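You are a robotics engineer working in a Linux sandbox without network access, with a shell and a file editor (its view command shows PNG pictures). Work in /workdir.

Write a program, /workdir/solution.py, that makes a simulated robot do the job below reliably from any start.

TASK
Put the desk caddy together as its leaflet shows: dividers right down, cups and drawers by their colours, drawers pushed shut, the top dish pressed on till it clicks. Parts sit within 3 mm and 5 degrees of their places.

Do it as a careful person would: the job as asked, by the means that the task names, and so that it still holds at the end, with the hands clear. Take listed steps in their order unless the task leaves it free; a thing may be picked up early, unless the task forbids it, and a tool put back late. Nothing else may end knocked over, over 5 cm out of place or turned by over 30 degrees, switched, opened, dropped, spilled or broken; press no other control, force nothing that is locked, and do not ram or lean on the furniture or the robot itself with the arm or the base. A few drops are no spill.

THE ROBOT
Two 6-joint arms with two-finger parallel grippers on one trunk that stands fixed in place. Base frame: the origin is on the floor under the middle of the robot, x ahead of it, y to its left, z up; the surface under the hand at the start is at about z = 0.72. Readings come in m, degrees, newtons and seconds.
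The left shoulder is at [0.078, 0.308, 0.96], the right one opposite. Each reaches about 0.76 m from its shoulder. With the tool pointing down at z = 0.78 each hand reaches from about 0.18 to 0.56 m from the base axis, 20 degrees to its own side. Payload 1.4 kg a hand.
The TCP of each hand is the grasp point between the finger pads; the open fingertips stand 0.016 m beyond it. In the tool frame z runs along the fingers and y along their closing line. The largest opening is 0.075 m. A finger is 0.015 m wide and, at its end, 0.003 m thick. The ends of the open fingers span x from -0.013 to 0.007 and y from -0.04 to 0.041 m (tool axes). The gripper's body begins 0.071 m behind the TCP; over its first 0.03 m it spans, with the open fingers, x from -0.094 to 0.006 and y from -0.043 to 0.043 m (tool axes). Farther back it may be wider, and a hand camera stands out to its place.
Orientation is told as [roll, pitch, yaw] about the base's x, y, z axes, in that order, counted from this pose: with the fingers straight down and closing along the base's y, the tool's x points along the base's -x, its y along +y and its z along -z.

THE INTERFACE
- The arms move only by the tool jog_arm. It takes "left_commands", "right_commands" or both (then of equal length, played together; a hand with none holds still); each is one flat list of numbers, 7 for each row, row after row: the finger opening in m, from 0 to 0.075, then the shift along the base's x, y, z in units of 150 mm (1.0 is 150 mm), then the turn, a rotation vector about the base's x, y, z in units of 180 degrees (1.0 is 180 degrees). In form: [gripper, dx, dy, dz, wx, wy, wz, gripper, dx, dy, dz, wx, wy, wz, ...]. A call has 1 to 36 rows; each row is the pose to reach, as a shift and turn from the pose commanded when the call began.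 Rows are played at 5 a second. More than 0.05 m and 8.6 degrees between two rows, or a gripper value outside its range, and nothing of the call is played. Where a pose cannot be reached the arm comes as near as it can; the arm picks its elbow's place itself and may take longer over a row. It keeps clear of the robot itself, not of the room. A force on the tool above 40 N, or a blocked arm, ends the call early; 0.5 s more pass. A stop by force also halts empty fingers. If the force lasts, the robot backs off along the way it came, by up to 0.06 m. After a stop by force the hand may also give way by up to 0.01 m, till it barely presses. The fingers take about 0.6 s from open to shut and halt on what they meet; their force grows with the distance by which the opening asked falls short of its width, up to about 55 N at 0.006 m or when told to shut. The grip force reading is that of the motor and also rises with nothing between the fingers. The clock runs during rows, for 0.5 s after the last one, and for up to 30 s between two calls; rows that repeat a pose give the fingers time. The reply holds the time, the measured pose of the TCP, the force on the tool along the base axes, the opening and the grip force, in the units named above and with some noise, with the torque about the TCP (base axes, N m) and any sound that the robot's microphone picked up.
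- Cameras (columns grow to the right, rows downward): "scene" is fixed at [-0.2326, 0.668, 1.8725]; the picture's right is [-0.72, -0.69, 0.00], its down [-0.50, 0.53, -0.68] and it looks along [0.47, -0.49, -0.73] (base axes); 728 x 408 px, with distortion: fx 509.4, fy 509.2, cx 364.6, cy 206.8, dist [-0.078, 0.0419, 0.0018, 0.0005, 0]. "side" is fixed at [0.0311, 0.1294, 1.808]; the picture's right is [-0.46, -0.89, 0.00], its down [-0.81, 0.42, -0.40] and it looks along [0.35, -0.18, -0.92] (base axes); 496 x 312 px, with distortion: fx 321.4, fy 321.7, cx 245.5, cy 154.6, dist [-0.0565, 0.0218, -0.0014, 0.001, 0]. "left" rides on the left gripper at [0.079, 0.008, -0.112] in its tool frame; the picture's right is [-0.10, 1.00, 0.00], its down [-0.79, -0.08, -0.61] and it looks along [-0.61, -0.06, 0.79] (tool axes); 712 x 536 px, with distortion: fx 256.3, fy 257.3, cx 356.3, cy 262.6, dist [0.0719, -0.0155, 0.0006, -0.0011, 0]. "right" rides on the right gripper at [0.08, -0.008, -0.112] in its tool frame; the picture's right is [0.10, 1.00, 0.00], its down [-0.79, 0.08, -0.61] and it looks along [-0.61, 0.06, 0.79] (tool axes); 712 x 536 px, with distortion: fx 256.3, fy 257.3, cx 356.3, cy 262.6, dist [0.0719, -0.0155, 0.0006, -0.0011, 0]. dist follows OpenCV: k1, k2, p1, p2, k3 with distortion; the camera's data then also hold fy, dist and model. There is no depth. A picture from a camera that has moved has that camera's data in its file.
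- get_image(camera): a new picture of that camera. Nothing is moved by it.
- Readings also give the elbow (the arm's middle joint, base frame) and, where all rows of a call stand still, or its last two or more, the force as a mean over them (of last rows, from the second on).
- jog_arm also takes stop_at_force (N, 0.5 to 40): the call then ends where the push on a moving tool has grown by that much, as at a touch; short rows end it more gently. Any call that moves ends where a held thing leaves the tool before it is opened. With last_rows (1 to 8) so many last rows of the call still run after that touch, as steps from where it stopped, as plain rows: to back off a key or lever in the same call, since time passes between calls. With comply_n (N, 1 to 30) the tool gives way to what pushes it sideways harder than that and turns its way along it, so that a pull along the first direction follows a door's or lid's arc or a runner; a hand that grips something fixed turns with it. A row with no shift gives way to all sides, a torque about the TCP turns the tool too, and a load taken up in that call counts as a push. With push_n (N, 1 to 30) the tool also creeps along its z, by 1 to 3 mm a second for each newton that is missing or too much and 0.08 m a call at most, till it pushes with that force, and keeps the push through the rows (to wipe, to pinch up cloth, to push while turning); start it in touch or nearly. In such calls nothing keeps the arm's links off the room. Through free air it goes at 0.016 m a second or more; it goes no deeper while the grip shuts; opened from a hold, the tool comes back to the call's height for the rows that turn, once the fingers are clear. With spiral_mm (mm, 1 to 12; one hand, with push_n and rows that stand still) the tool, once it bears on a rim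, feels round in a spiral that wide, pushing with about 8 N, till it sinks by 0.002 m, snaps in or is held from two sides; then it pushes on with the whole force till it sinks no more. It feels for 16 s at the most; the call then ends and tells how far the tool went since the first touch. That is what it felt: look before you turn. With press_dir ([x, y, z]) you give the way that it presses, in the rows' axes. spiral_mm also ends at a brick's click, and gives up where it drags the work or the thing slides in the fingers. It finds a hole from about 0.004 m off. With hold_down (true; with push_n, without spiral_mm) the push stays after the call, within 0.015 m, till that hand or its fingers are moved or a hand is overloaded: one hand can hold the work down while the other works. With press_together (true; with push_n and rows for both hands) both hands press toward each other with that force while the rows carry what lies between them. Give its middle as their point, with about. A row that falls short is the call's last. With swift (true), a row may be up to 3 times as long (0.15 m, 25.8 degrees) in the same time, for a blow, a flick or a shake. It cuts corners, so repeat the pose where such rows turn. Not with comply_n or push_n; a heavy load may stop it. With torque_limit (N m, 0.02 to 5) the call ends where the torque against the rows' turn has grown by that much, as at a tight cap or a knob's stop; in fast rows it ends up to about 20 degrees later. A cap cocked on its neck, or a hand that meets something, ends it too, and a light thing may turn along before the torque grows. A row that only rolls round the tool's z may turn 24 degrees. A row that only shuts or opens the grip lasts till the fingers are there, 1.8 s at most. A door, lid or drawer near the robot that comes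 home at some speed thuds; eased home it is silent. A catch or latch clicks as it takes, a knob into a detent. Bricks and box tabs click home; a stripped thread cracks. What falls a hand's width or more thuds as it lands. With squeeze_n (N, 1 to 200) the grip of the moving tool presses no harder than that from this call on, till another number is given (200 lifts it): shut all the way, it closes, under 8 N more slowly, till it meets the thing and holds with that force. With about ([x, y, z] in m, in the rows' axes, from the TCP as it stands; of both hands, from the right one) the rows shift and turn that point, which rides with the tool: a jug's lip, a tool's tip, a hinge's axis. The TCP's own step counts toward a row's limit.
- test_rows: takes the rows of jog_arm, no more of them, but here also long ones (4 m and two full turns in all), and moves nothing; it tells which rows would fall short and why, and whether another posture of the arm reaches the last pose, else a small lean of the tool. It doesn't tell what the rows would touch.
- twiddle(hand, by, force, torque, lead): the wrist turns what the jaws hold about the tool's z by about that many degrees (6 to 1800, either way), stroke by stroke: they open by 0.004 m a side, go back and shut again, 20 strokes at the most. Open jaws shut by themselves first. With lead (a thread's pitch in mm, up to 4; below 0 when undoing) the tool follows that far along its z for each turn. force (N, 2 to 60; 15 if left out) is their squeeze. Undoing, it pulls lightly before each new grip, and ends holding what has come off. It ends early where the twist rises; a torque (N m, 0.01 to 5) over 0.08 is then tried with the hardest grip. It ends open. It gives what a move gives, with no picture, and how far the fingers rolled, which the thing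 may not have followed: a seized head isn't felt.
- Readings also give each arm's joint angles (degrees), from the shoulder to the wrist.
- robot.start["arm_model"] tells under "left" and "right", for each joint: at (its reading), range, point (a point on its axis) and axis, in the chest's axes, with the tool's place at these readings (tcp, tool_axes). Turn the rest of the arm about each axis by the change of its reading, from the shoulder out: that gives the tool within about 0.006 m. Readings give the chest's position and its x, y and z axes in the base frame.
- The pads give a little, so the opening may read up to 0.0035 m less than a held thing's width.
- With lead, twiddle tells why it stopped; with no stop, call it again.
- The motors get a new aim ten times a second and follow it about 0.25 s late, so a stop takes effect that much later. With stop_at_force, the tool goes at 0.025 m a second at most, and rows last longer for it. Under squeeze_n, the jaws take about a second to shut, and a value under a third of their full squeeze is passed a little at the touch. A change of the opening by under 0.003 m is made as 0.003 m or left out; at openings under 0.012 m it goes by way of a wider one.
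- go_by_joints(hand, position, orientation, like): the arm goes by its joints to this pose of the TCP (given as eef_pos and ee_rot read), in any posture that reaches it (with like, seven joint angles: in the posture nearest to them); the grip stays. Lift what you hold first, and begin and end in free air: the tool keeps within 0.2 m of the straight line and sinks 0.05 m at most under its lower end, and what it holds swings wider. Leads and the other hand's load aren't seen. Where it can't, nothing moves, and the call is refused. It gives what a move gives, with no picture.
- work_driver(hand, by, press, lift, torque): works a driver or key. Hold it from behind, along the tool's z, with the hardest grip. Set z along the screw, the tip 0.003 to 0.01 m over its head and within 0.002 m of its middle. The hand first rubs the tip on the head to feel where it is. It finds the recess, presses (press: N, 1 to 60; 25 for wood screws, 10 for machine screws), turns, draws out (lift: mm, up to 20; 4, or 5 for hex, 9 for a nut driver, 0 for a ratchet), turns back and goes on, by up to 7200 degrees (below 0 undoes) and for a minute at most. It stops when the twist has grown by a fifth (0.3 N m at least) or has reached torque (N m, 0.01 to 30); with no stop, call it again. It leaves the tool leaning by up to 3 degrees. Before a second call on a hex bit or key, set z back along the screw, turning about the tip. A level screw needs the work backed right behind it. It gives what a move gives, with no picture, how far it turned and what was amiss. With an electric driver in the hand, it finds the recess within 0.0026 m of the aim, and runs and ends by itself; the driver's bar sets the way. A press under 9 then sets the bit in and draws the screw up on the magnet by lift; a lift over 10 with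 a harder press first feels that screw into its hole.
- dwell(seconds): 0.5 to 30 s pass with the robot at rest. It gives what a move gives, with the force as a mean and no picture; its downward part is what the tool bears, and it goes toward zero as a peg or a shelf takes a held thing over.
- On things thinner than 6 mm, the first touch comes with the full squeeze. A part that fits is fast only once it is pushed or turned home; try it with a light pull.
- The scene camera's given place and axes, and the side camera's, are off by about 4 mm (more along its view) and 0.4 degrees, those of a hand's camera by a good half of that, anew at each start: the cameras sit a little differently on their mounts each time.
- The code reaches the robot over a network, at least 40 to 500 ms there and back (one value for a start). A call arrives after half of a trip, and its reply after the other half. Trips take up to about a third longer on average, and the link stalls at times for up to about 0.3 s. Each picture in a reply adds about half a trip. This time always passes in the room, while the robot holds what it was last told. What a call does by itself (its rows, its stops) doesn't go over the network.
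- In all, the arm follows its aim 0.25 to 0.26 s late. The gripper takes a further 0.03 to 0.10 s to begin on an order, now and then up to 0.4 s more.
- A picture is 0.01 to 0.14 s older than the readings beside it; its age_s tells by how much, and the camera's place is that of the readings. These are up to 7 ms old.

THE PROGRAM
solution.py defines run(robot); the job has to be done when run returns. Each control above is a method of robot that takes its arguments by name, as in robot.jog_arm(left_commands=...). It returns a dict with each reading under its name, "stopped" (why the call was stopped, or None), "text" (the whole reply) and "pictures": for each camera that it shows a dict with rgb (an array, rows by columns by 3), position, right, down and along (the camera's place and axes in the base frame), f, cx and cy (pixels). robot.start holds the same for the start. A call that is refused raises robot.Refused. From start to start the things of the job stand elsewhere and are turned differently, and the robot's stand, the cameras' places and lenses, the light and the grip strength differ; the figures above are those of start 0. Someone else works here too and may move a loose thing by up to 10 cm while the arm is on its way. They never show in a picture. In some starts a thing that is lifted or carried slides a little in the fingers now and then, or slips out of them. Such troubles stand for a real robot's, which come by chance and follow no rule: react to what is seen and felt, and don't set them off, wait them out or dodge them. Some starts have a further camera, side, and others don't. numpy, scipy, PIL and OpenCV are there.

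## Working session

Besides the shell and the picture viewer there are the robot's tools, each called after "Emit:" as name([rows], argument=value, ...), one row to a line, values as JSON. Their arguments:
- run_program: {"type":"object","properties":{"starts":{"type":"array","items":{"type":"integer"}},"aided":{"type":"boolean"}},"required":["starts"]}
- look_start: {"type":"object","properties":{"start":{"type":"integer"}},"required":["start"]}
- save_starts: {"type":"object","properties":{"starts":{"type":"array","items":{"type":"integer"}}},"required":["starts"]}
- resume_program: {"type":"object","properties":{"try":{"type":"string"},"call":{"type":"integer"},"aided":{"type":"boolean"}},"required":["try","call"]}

Start 0 reads:
t: 0.0
left_eef_pos: [0.2912, 0.4171, 0.9633]
left_ee_rot: [0.6, 0.1, 0.1]
left_ft_force: [-0.1, 0.5, -0.4]
left_torque: [0.0, -0.01, 0.01]
left_opening: 0.075
left_grip_force: 0.2
left_joint angles: [-22.7, 5.9, 0.0, 102.3, 71.7, 90.6, -22.6]
left_elbow: [0.103, 0.3179, 1.223]
right_eef_pos: [0.3089, -0.245, 0.9973]
right_ee_rot: [0.6, -0.1, -0.1]
right_ft_force: [0.0, 0.1, 0.4]
right_torque: [0.01, 0.02, 0.0]
right_opening: 0.075
right_grip_force: 0.0
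right_joint angles: [10.4, 5.5, 0.0, 94.9, 79.4, 89.5, 10.4]
right_elbow: [0.1039, -0.2921, 1.2231]
chest position: [-0.0001, -0.0002, 0.9602]
chest axes: [[1.0, -0.0002, 0.0], [0.0002, 1.0, 0.0], [0.0, 0.0, 1.0]]
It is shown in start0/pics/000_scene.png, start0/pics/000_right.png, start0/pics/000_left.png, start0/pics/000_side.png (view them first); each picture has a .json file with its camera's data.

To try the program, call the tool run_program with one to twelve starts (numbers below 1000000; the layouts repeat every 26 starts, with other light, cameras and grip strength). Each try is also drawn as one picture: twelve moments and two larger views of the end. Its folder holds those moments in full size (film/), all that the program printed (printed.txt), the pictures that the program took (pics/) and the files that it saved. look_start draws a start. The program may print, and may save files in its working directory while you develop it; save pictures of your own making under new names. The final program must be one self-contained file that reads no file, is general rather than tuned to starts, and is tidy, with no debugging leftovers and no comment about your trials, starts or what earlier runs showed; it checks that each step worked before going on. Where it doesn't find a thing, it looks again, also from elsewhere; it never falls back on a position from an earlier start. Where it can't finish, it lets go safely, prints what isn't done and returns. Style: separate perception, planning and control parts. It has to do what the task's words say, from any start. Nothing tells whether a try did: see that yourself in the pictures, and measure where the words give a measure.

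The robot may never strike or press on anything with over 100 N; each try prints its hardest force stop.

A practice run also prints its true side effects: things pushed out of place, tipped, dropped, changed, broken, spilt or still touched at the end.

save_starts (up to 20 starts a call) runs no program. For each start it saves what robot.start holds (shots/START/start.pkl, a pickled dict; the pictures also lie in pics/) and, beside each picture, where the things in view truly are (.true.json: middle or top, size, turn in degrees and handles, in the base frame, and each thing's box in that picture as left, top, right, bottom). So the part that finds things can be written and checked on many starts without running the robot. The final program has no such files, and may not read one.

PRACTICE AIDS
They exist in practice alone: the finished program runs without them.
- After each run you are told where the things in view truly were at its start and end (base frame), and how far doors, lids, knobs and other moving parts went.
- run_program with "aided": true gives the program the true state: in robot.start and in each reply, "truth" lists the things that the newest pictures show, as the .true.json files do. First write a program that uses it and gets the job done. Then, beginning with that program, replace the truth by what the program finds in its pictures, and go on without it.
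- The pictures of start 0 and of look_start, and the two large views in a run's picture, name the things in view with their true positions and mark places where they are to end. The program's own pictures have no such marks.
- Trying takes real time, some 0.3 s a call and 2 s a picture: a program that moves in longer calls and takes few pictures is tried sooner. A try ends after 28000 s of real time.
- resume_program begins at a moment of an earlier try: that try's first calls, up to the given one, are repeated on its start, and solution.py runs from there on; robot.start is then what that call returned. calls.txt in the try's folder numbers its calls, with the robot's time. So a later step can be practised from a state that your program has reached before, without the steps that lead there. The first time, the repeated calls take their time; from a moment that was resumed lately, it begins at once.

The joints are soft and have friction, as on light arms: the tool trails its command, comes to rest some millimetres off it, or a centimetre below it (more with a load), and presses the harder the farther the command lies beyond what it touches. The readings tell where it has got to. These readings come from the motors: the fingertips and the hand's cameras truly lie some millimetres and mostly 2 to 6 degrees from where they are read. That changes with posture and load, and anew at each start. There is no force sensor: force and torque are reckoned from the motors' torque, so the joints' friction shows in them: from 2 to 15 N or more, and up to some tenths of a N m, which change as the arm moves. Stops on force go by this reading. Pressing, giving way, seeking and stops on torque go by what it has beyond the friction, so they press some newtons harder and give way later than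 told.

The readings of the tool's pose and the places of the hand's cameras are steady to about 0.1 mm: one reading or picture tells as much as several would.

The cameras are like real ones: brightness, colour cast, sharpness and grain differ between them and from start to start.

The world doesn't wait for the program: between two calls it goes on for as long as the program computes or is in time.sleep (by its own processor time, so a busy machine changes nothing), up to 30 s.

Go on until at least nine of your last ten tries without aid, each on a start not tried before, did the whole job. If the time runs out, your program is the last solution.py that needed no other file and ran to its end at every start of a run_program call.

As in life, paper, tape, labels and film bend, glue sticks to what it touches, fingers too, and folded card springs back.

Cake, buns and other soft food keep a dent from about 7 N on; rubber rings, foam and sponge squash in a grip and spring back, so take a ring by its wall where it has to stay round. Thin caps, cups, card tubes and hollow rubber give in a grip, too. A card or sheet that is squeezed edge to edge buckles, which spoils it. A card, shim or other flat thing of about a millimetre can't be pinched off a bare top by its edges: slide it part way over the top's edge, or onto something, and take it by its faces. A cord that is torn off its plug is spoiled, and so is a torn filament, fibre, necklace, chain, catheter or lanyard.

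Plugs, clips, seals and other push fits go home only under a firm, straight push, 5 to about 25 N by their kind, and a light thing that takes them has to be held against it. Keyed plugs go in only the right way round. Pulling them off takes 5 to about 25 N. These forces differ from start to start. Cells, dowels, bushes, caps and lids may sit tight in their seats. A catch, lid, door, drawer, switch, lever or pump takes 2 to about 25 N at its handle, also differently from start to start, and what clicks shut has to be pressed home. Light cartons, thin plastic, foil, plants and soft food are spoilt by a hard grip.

```bash
cd /workdir; ls -laR . | head -60; nproc; free -g; python3 -V; python3 -c "import cv2, scipy, numpy; print(cv2.__version__, scipy.__version__, numpy.__version__)"
```

```text
.:
total 16
drwxr-xr-x  4 agent agent 4096 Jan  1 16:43 .
drwxr-xr-x 22 root  root  4096 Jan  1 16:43 ..
drwxr-xr-x  2 agent agent 4096 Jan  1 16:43 pics
drwxr-xr-x  3 agent agent 4096 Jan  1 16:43 start0

./pics:
total 8
drwxr-xr-x 2 agent agent 4096 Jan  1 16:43 .
drwxr-xr-x 4 agent agent 4096 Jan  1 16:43 ..

./start0:
total 12
drwxr-xr-x 3 agent agent 4096 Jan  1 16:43 .
drwxr-xr-x 4 agent agent 4096 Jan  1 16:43 ..
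drwxr-xr-x 2 agent agent 4096 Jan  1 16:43 pics

./start0/pics:
total 1536
drwxr-xr-x 2 agent agent   4096 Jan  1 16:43 .
drwxr-xr-x 3 agent agent   4096 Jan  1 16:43 ..
-rw-r--r-- 1 agent agent    278 Jan  1  1970 000_left.json
-rw-r--r-- 1 agent agent 387840 Jan  1  1970 000_left.png
-rw-r--r-- 1 agent agent    277 Jan  1  1970 000_right.json
-rw-r--r-- 1 agent agent 496209 Jan  1  1970 000_right.png
-rw-r--r-- 1 agent agent    276 Jan  1  1970 000_scene.json
-rw-r--r-- 1 agent agent 392235 Jan  1  1970 000_scene.png
-rw-r--r-- 1 agent agent    274 Jan  1  1970 000_side.json
-rw-r--r-- 1 agent agent 263232 Jan  1  1970 000_side.png
2
               total        used        free      shared  buff/cache   available
Mem:               3           0           3           0           0           3
Swap:              0           0           0
Python 3.13.15
4.12.0 1.16.1 2.3.5
```

View /workdir/start0/pics/000_scene.png

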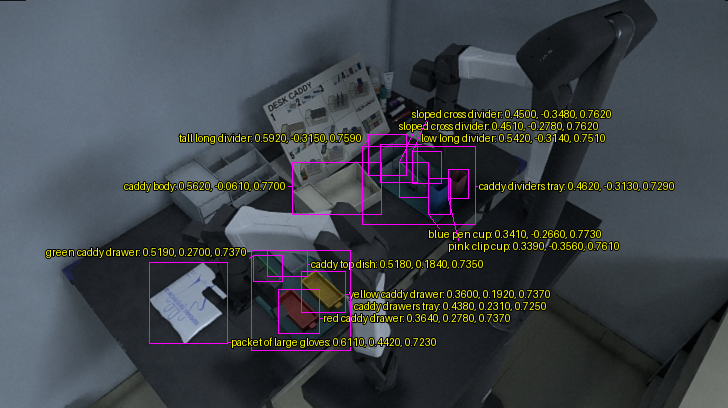

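View /workdir/start0/pics/000_right.png

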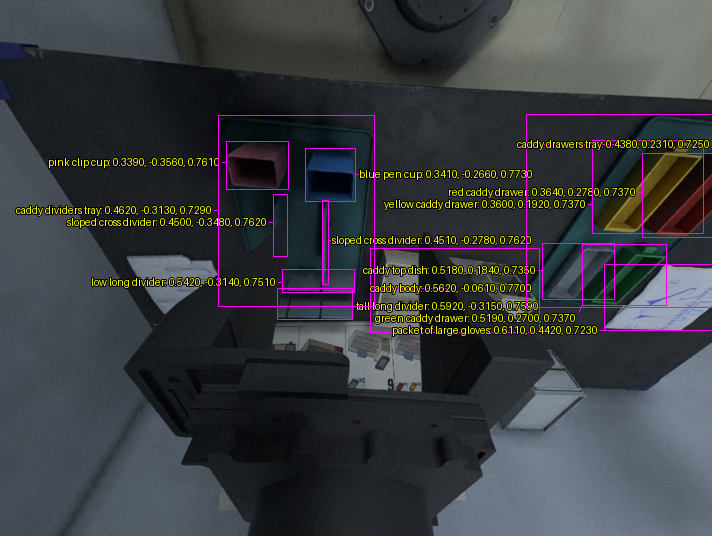

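View /workdir/start0/pics/000_left.png

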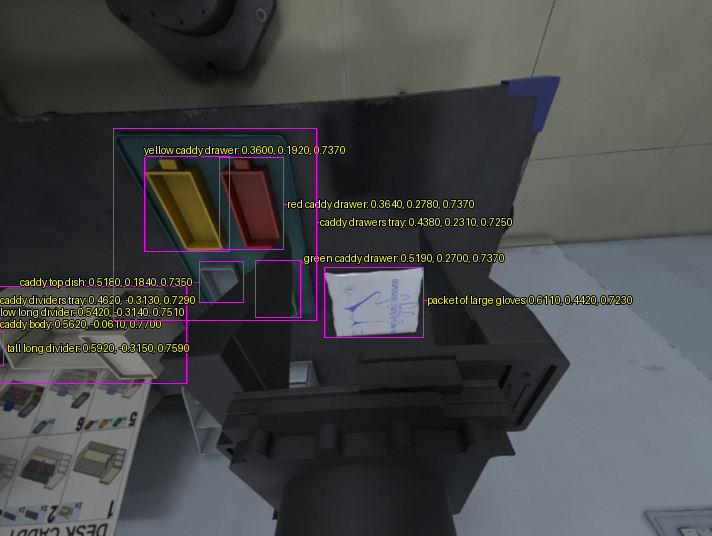

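View /workdir/start0/pics/000_side.png

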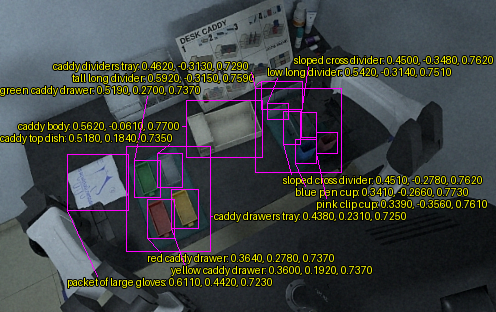

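Emit:
save_starts(starts=[0,1,2,3,4,5,6,7,8,9,10,11,12,13,14,15,16,17,18,19])

```text
shots/0: start.pkl, pics/000_scene.true.json, pics/000_right.true.json, pics/000_left.true.json, pics/000_side.true.json
shots/1: start.pkl, pics/000_scene.true.json, pics/000_right.true.json, pics/000_left.true.json, pics/000_side.true.json
shots/2: start.pkl, pics/000_scene.true.json, pics/000_right.true.json, pics/000_left.true.json, pics/000_side.true.json
shots/3: start.pkl, pics/000_scene.true.json, pics/000_right.true.json, pics/000_left.true.json, pics/000_side.true.json
shots/4: start.pkl, pics/000_scene.true.json, pics/000_right.true.json, pics/000_left.true.json, pics/000_side.true.json
shots/5: start.pkl, pics/000_scene.true.json, pics/000_right.true.json, pics/000_left.true.json, pics/000_side.true.json
shots/6: start.pkl, pics/000_scene.true.json, pics/000_right.true.json, pics/000_left.true.json, pics/000_side.true.json
shots/7: start.pkl, pics/000_scene.true.json, pics/000_right.true.json, pics/000_left.true.json, pics/000_side.true.json
shots/8: start.pkl, pics/000_scene.true.json, pics/000_right.true.json, pics/000_left.true.json, pics/000_side.true.json
shots/9: start.pkl, pics/000_scene.true.json, pics/000_right.true.json, pics/000_left.true.json, pics/000_side.true.json
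shots/10: start.pkl, pics/000_scene.true.json, pics/000_right.true.json, pics/000_left.true.json, pics/000_side.true.json
shots/11: start.pkl, pics/000_scene.true.json, pics/000_right.true.json, pics/000_left.true.json, pics/000_side.true.json
shots/12: start.pkl, pics/000_scene.true.json, pics/000_right.true.json, pics/000_left.true.json, pics/000_side.true.json
shots/13: start.pkl, pics/000_scene.true.json, pics/000_right.true.json, pics/000_left.true.json, pics/000_side.true.json
shots/14: start.pkl, pics/000_scene.true.json, pics/000_right.true.json, pics/000_left.true.json, pics/000_side.true.json
shots/15: start.pkl, pics/000_scene.true.json, pics/000_right.true.json, pics/000_left.true.json, pics/000_side.true.json
shots/16: start.pkl, pics/000_scene.true.json, pics/000_right.true.json, pics/000_left.true.json, pics/000_side.true.json
shots/17: start.pkl, pics/000_scene.true.json, pics/000_right.true.json, pics/000_left.true.json, pics/000_side.true.json
shots/18: start.pkl, pics/000_scene.true.json, pics/000_right.true.json, pics/000_left.true.json, pics/000_side.true.json
shots/19: start.pkl, pics/000_scene.true.json, pics/000_right.true.json, pics/000_left.true.json, pics/000_side.true.json
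```

```bash
cd /workdir; cat start0/pics/*.json; ls -R shots | head -40; pip list 2>/dev/null; which gcc g++ cc clang
```

```text
{"position": [0.2108, 0.4243, 1.0751], "right": [0.0956, 0.9954, 0.0117], "down": [0.7875, -0.0828, 0.6107], "along": [0.6088, -0.0491, -0.7918], "f": 256.3, "cx": 356.3, "cy": 262.6, "fy": 257.3, "dist": [0.0719, -0.0155, 0.0006, -0.0011, 0], "model": "radial", "age_s": 0.111}{"position": [0.229, -0.2543, 1.1095], "right": [-0.0966, 0.9953, 0.0098], "down": [0.7847, 0.0701, 0.6159], "along": [0.6123, 0.0671, -0.7878], "f": 256.3, "cx": 356.3, "cy": 262.6, "fy": 257.3, "dist": [0.0719, -0.0155, 0.0006, -0.0011, 0], "model": "radial", "age_s": 0.108}{"position": [-0.2326, 0.668, 1.8725], "right": [-0.7225, -0.6913, 0.0], "down": [-0.5049, 0.5277, -0.6831], "along": [0.4723, -0.4936, -0.7303], "f": 509.4, "cx": 364.6, "cy": 206.8, "fy": 509.2, "dist": [-0.078, 0.0419, 0.0018, 0.0005, 0], "model": "radial", "age_s": 0.113}{"position": [0.0311, 0.1294, 1.808], "right": [-0.4633, -0.8862, 0.0], "down": [-0.8128, 0.425, -0.3984], "along": [0.353, -0.1846, -0.9172], "f": 321.4, "cx": 245.5, "cy": 154.6, "fy": 321.7, "dist": [-0.0565, 0.0218, -0.0014, 0.001, 0], "model": "radial", "age_s": 0.087}shots:
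0
1
10
11
12
13
14
15
16
17
18
19
2
3
4
5
6
7
8
9

shots/0:
pics
start.pkl

shots/0/pics:
000_left.json
000_left.png
000_left.true.json
000_right.json
000_right.png
000_right.true.json
000_scene.json
000_scene.png
000_scene.true.json
000_side.json
000_side.png
000_side.true.json

which: no gcc in (/usr/local/sbin:/usr/local/bin:/usr/sbin:/usr/bin:/sbin:/bin)
which: no g++ in (/usr/local/sbin:/usr/local/bin:/usr/sbin:/usr/bin:/sbin:/bin)
which: no cc in (/usr/local/sbin:/usr/local/bin:/usr/sbin:/usr/bin:/sbin:/bin)
which: no clang in (/usr/local/sbin:/usr/local/bin:/usr/sbin:/usr/bin:/sbin:/bin)
```

```bash
cd /workdir; cat shots/0/pics/000_scene.true.json; echo; cat shots/0/pics/000_right.true.json; echo; python3 -c "
import pickle
d=pickle.load(open('shots/0/start.pkl','rb'))
for k,v in d.items():
    if k=='pictures':
        for c,p in v.items(): print(c,{a:(b if a!='rgb' else b.shape) for a,b in p.items()})
    else: print(k,repr(v))
"; python3 -c "
import pkgutil
print([m.name for m in pkgutil.iter_modules() if 'site-packages' in str(m.module_finder)])"
```

```text
{"time_s": 0.0, "things": [{"name": "caddy body", "centre": [0.562, -0.061, 0.77], "size": [0.24, 0.12, 0.1], "yaw": -96.0, "tilt": 0, "foot_top_z": [0.72, 0.82], "box": [292, 162, 381, 214]}, {"name": "low long divider", "centre": [0.542, -0.314, 0.751], "size": [0.176, 0.003, 0.054], "yaw": -91.0, "tilt": 0, "foot_top_z": [0.724, 0.778], "box": [380, 144, 417, 182]}, {"name": "tall long divider", "centre": [0.592, -0.315, 0.759], "size": [0.176, 0.003, 0.07], "yaw": -91.0, "tilt": 0, "foot_top_z": [0.724, 0.794], "box": [368, 134, 406, 175]}, {"name": "sloped cross divider", "centre": [0.451, -0.278, 0.762], "size": [0.003, 0.113, 0.076], "yaw": -91.0, "tilt": 0, "foot_top_z": [0.724, 0.8], "box": [399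, 162, 428, 197]}, {"name": "sloped cross divider", "centre": [0.45, -0.348, 0.762], "size": [0.003, 0.113, 0.076], "yaw": -91.0, "tilt": 0, "foot_top_z": [0.724, 0.8], "box": [412, 151, 441, 183]}, {"name": "blue pen cup", "centre": [0.341, -0.266, 0.773], "size": [0.054, 0.034, 0.098], "yaw": -91.0, "tilt": 0, "foot_top_z": [0.724, 0.822], "box": [428, 178, 450, 214]}, {"name": "pink clip cup", "centre": [0.339, -0.356, 0.761], "size": [0.054, 0.034, 0.074], "yaw": -91.0, "tilt": 0, "foot_top_z": [0.724, 0.798], "box": [448, 169, 468, 198]}, {"name": "red caddy drawer", "centre": [0.364, 0.278, 0.737], "size": [0.053, 0.128, 0.026], "yaw": -93.0, "tilt": 0, "foot_top_z": [0.724, 0.75], "box": [278, 289, 319, 333]}, {"name": "yellow caddy drawer", "centre": [0.36, 0.192, 0.737], "size": [0.053, 0.128, 0.026], "yaw": -93.0, "tilt": 0, "foot_top_z": [0.724, 0.75], "box": [301, 271, 345, 312]}, {"name": "green caddy drawer", "centre": [0.519, 0.27, 0.737], "size": [0.053, 0.128, 0.026], "yaw": -93.0, "tilt": 0, "foot_top_z": [0.724, 0.75], "box": [253, 255, 282, 281]}, {"name": "caddy top dish", "centre": [0.518, 0.184, 0.735], "size": [0.053, 0.113, 0.022], "yaw": -93.0, "tilt": 0, "foot_top_z": [0.724, 0.746], "box": [267, 250, 307, 276]}, {"name": "caddy dividers tray", "centre": [0.462, -0.313, 0.729], "size": [0.2, 0.33, 0.018], "yaw": -91.0, "tilt": 0, "foot_top_z": [0.72, 0.738], "box": [362, 146, 475, 224]}, {"name": "caddy drawers tray", "centre": [0.438, 0.231, 0.725], "size": [0.2, 0.33, 0.011], "yaw": -93.0, "tilt": 0, "foot_top_z": [0.72, 0.731], "box": [251, 250, 350, 350]}, {"name": "packet of large gloves", "centre": [0.611, 0.442, 0.723], "corners": [[0.681, 0.356, 0.722], [0.681, 0.527, 0.722], [0.499, 0.534, 0.726], [0.498, 0.349, 0.721]], "top_z": 0.729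, "own_corners": [[0.498, 0.349, 0.721], [0.613, 0.355, 0.72], [0.613, 0.53, 0.72], [0.499, 0.534, 0.726]], "lies_open": 0.75, "box": [149, 262, 227, 343]}]}
{"time_s": 0.0, "things": [{"name": "caddy body", "centre": [0.562, -0.061, 0.77], "size": [0.24, 0.12, 0.1], "yaw": -96.0, "tilt": 0, "foot_top_z": [0.72, 0.82], "box": [370, 248, 539, 332]}, {"name": "low long divider", "centre": [0.542, -0.314, 0.751], "size": [0.176, 0.003, 0.054], "yaw": -91.0, "tilt": 0, "foot_top_z": [0.724, 0.778], "box": [282, 269, 354, 292]}, {"name": "tall long divider", "centre": [0.592, -0.315, 0.759], "size": [0.176, 0.003, 0.07], "yaw": -91.0, "tilt": 0, "foot_top_z": [0.724, 0.794], "box": [277, 288, 352, 319]}, {"name": "sloped cross divider", "centre": [0.451, -0.278, 0.762], "size": [0.003, 0.113, 0.076], "yaw": -91.0, "tilt": 0, "foot_top_z": [0.724, 0.8], "box": [322, 200, 328, 284]}, {"name": "sloped cross divider", "centre": [0.45, -0.348, 0.762], "size": [0.003, 0.113, 0.076], "yaw": -91.0, "tilt": 0, "foot_top_z": [0.724, 0.8], "box": [273, 194, 287, 256]}, {"name": "blue pen cup", "centre": [0.341, -0.266, 0.773], "size": [0.054, 0.034, 0.098], "yaw": -91.0, "tilt": 0, "foot_top_z": [0.724, 0.822], "box": [305, 148, 355, 201]}, {"name": "pink clip cup", "centre": [0.339, -0.356, 0.761], "size": [0.054, 0.034, 0.074], "yaw": -91.0, "tilt": 0, "foot_top_z": [0.724, 0.798], "box": [226, 141, 288, 189]}, {"name": "red caddy drawer", "centre": [0.364, 0.278, 0.737], "size": [0.053, 0.128, 0.026], "yaw": -93.0, "tilt": 0, "foot_top_z": [0.724, 0.75], "box": [642, 153, 725, 237]}, {"name": "yellow caddy drawer", "centre": [0.36, 0.192, 0.737], "size": [0.053, 0.128, 0.026], "yaw": -93.0, "tilt": 0, "foot_top_z": [0.724, 0.75], "box": [592, 140, 703, 233]}, {"name": "green caddy drawer",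 "centre": [0.519, 0.27, 0.737], "size": [0.053, 0.128, 0.026], "yaw": -93.0, "tilt": 0, "foot_top_z": [0.724, 0.75], "box": [582, 244, 666, 305]}, {"name": "caddy top dish", "centre": [0.518, 0.184, 0.735], "size": [0.053, 0.113, 0.022], "yaw": -93.0, "tilt": 0, "foot_top_z": [0.724, 0.746], "box": [542, 243, 614, 299]}, {"name": "caddy dividers tray", "centre": [0.462, -0.313, 0.729], "size": [0.2, 0.33, 0.018], "yaw": -91.0, "tilt": 0, "foot_top_z": [0.72, 0.738], "box": [218, 115, 374, 306]}, {"name": "caddy drawers tray", "centre": [0.438, 0.231, 0.725], "size": [0.2, 0.33, 0.011], "yaw": -93.0, "tilt": 0, "foot_top_z": [0.72, 0.731], "box": [526, 114, 725, 307]}, {"name": "packet of large gloves", "centre": [0.611, 0.442, 0.723], "corners": [[0.681, 0.356, 0.722], [0.681, 0.527, 0.722], [0.499, 0.534, 0.726], [0.498, 0.349, 0.721]], "top_z": 0.729, "own_corners": [[0.498, 0.349, 0.721], [0.613, 0.355, 0.72], [0.613, 0.53, 0.72], [0.499, 0.534, 0.726]], "lies_open": 0.75, "box": [604, 264, 725, 330]}]}
stopped None
text 't: 0.0\nleft_eef_pos: [0.2912, 0.4171, 0.9633]\nleft_ee_rot: [0.6, 0.1, 0.1]\nleft_ft_force: [-0.1, 0.5, -0.4]\nleft_torque: [0.0, -0.01, 0.01]\nleft_opening: 0.075\nleft_grip_force: 0.2\nleft_joint angles: [-22.7, 5.9, 0.0, 102.3, 71.7, 90.6, -22.6]\nleft_elbow: [0.103, 0.3179, 1.223]\nright_eef_pos: [0.3089, -0.245, 0.9973]\nright_ee_rot: [0.6, -0.1, -0.1]\nright_ft_force: [0.0, 0.1, 0.4]\nright_torque: [0.01, 0.02, 0.0]\nright_opening: 0.075\nright_grip_force: 0.0\nright_joint angles: [10.4, 5.5, 0.0, 94.9, 79.4, 89.5, 10.4]\nright_elbow: [0.1039, -0.2921, 1.2231]\nchest position: [-0.0001, -0.0002, 0.9602]\nchest axes: [[1.0, -0.0002, 0.0], [0.0002, 1.0, 0.0], [0.0, 0.0, 1.0]]'
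t 0.0
left_eef_pos [0.2912, 0.4171, 0.9633]
left_ee_rot [0.6, 0.1, 0.1]
left_ft_force [-0.1, 0.5, -0.4]
left_torque [0.0, -0.01, 0.01]
left_opening 0.075
left_grip_force 0.2
left_joint angles [-22.7, 5.9, 0.0, 102.3, 71.7, 90.6, -22.6]
left_elbow [0.103, 0.3179, 1.223]
right_eef_pos [0.3089, -0.245, 0.9973]
right_ee_rot [0.6, -0.1, -0.1]
right_ft_force [0.0, 0.1, 0.4]
right_torque [0.01, 0.02, 0.0]
right_opening 0.075
right_grip_force 0.0
right_joint angles [10.4, 5.5, 0.0, 94.9, 79.4, 89.5, 10.4]
right_elbow [0.1039, -0.2921, 1.2231]
chest position [-0.0001, -0.0002, 0.9602]
chest axes [[1.0, -0.0002, 0.0], [0.0002, 1.0, 0.0], [0.0, 0.0, 1.0]]
scene {'position': array([-0.2326,  0.668 ,  1.8725]), 'right': array([-0.7225, -0.6913,  0.    ]), 'down': array([-0.5049,  0.5277, -0.6831]), 'along': array([ 0.4723, -0.4936, -0.7303]), 'f': 509.4, 'cx': 364.6, 'cy': 206.8, 'fy': 509.2, 'dist': array([-0.078 ,  0.0419,  0.0018,  0.0005,  0.    ]), 'model': 'radial', 'age_s': 0.113, 'rgb': (408, 728, 3)}
right {'position': array([ 0.229 , -0.2543,  1.1095]), 'right': array([-0.0966,  0.9953,  0.0098]), 'down': array([0.7847, 0.0701, 0.6159]), 'along': array([ 0.6123,  0.0671, -0.7878]), 'f': 256.3, 'cx': 356.3, 'cy': 262.6, 'fy': 257.3, 'dist': array([ 0.0719, -0.0155,  0.0006, -0.0011,  0.    ]), 'model': 'radial', 'age_s': 0.108, 'rgb': (536, 712, 3)}
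left {'position': array([0.2108, 0.4243, 1.0751]), 'right': array([0.0956, 0.9954, 0.0117]), 'down': array([ 0.7875, -0.0828,  0.6107]), 'along': array([ 0.6088, -0.0491, -0.7918]), 'f': 256.3, 'cx': 356.3, 'cy': 262.6, 'fy': 257.3, 'dist': array([ 0.0719, -0.0155,  0.0006, -0.0011,  0.    ]), 'model': 'radial', 'age_s': 0.111, 'rgb': (536, 712, 3)}
side {'position': array([0.0311, 0.1294, 1.808 ]), 'right': array([-0.4633, -0.8862,  0.    ]), 'down': array([-0.8128,  0.425 , -0.3984]), 'along': array([ 0.353 , -0.1846, -0.9172]), 'f': 321.4, 'cx': 245.5, 'cy': 154.6, 'fy': 321.7, 'dist': array([-0.0565,  0.0218, -0.0014,  0.001 ,  0.    ]), 'model': 'radial', 'age_s': 0.087, 'rgb': (312, 496, 3)}
arm_model {'left': {'at': [-22.74, 5.86, 0.0, 102.27, 71.75, 90.65, -22.62], 'range': [[-148.0, 173.0], [-88.0, 118.0], [0.0, 0.0], [2.0, 175.0], [-88.0, 88.0], [2.0, 178.0], [-118.0, 118.0]], 'point': [[0.06, 0.3, -0.0409], [0.0785, 0.3077, 0.0], [0.0785, 0.3077, 0.0], [0.1033, 0.3181, 0.2626], [0.3353, 0.4154, 0.2434], [0.3718, 0.4307, 0.1695], [0.3353, 0.4158, 0.1341]], 'axis': [[0.0, 0.0, -1.0], [-0.3866, 0.9223, 0.0], [0.0, 0.0, 0.0], [-0.3866, 0.9223, 0.0], [-0.3866, 0.9223, 0.0], [0.9222, 0.3866, 0.0023], [0.0023, -0.0113, 0.9999]], 'slides': [False, False, False, False, False, False, False], 'tcp': [0.291, 0.4172, 0.0032], 'tool_axes': [[-1.0, -0.0022, 0.0022], [-0.0021, 0.9999, 0.0113], [-0.0023, 0.0113, -0.9999]]}, 'right': {'at': [10.37, 5.46, 0.0, 94.91, 79.41, 89.46, 10.43], 'range': [[-148.0, 173.0], [-88.0, 118.0], [0.0, 0.0], [2.0, 175.0], [-88.0, 88.0], [2.0, 178.0], [-118.0, 118.0]], 'point': [[0.06, -0.3, -0.0409], [0.0797, -0.2964, 0.0], [0.0797, -0.2964, 0.0], [0.1044, -0.2918, 0.2628], [0.3521, -0.2465, 0.2777], [0.3912, -0.2394, 0.2039], [0.3524, -0.2461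, 0.1684]], 'axis': [[0.0, 0.0, 1.0], [-0.18, 0.9837, 0.0], [0.0, 0.0, 0.0], [-0.18, 0.9837, 0.0], [-0.18, 0.9837, 0.0], [-0.9837, -0.18, -0.0038], [0.0021, 0.0099, -1.0]], 'slides': [False, False, False, False, False, False, False], 'tcp': [0.3087, -0.2448, 0.0373], 'tool_axes': [[-1.0, 0.0009, -0.0021], [0.0009, 1.0, 0.0099], [0.0021, 0.0099, -1.0]]}}
['OpenGL', 'PIL', 'absl', 'etils', 'fsspec', 'glfw', 'importlib_resources', 'mujoco', 'numpy', 'scipy', 'typing_extensions', 'zipp']
```

Emit:
save_starts(starts=[20,21,22,23,24,25])

```text
shots/20: start.pkl, pics/000_scene.true.json, pics/000_right.true.json, pics/000_left.true.json, pics/000_side.true.json
shots/21: start.pkl, pics/000_scene.true.json, pics/000_right.true.json, pics/000_left.true.json, pics/000_side.true.json
shots/22: start.pkl, pics/000_scene.true.json, pics/000_right.true.json, pics/000_left.true.json, pics/000_side.true.json
shots/23: start.pkl, pics/000_scene.true.json, pics/000_right.true.json, pics/000_left.true.json, pics/000_side.true.json
shots/24: start.pkl, pics/000_scene.true.json, pics/000_right.true.json, pics/000_left.true.json, pics/000_side.true.json
shots/25: start.pkl, pics/000_scene.true.json, pics/000_right.true.json, pics/000_left.true.json, pics/000_side.true.json
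```

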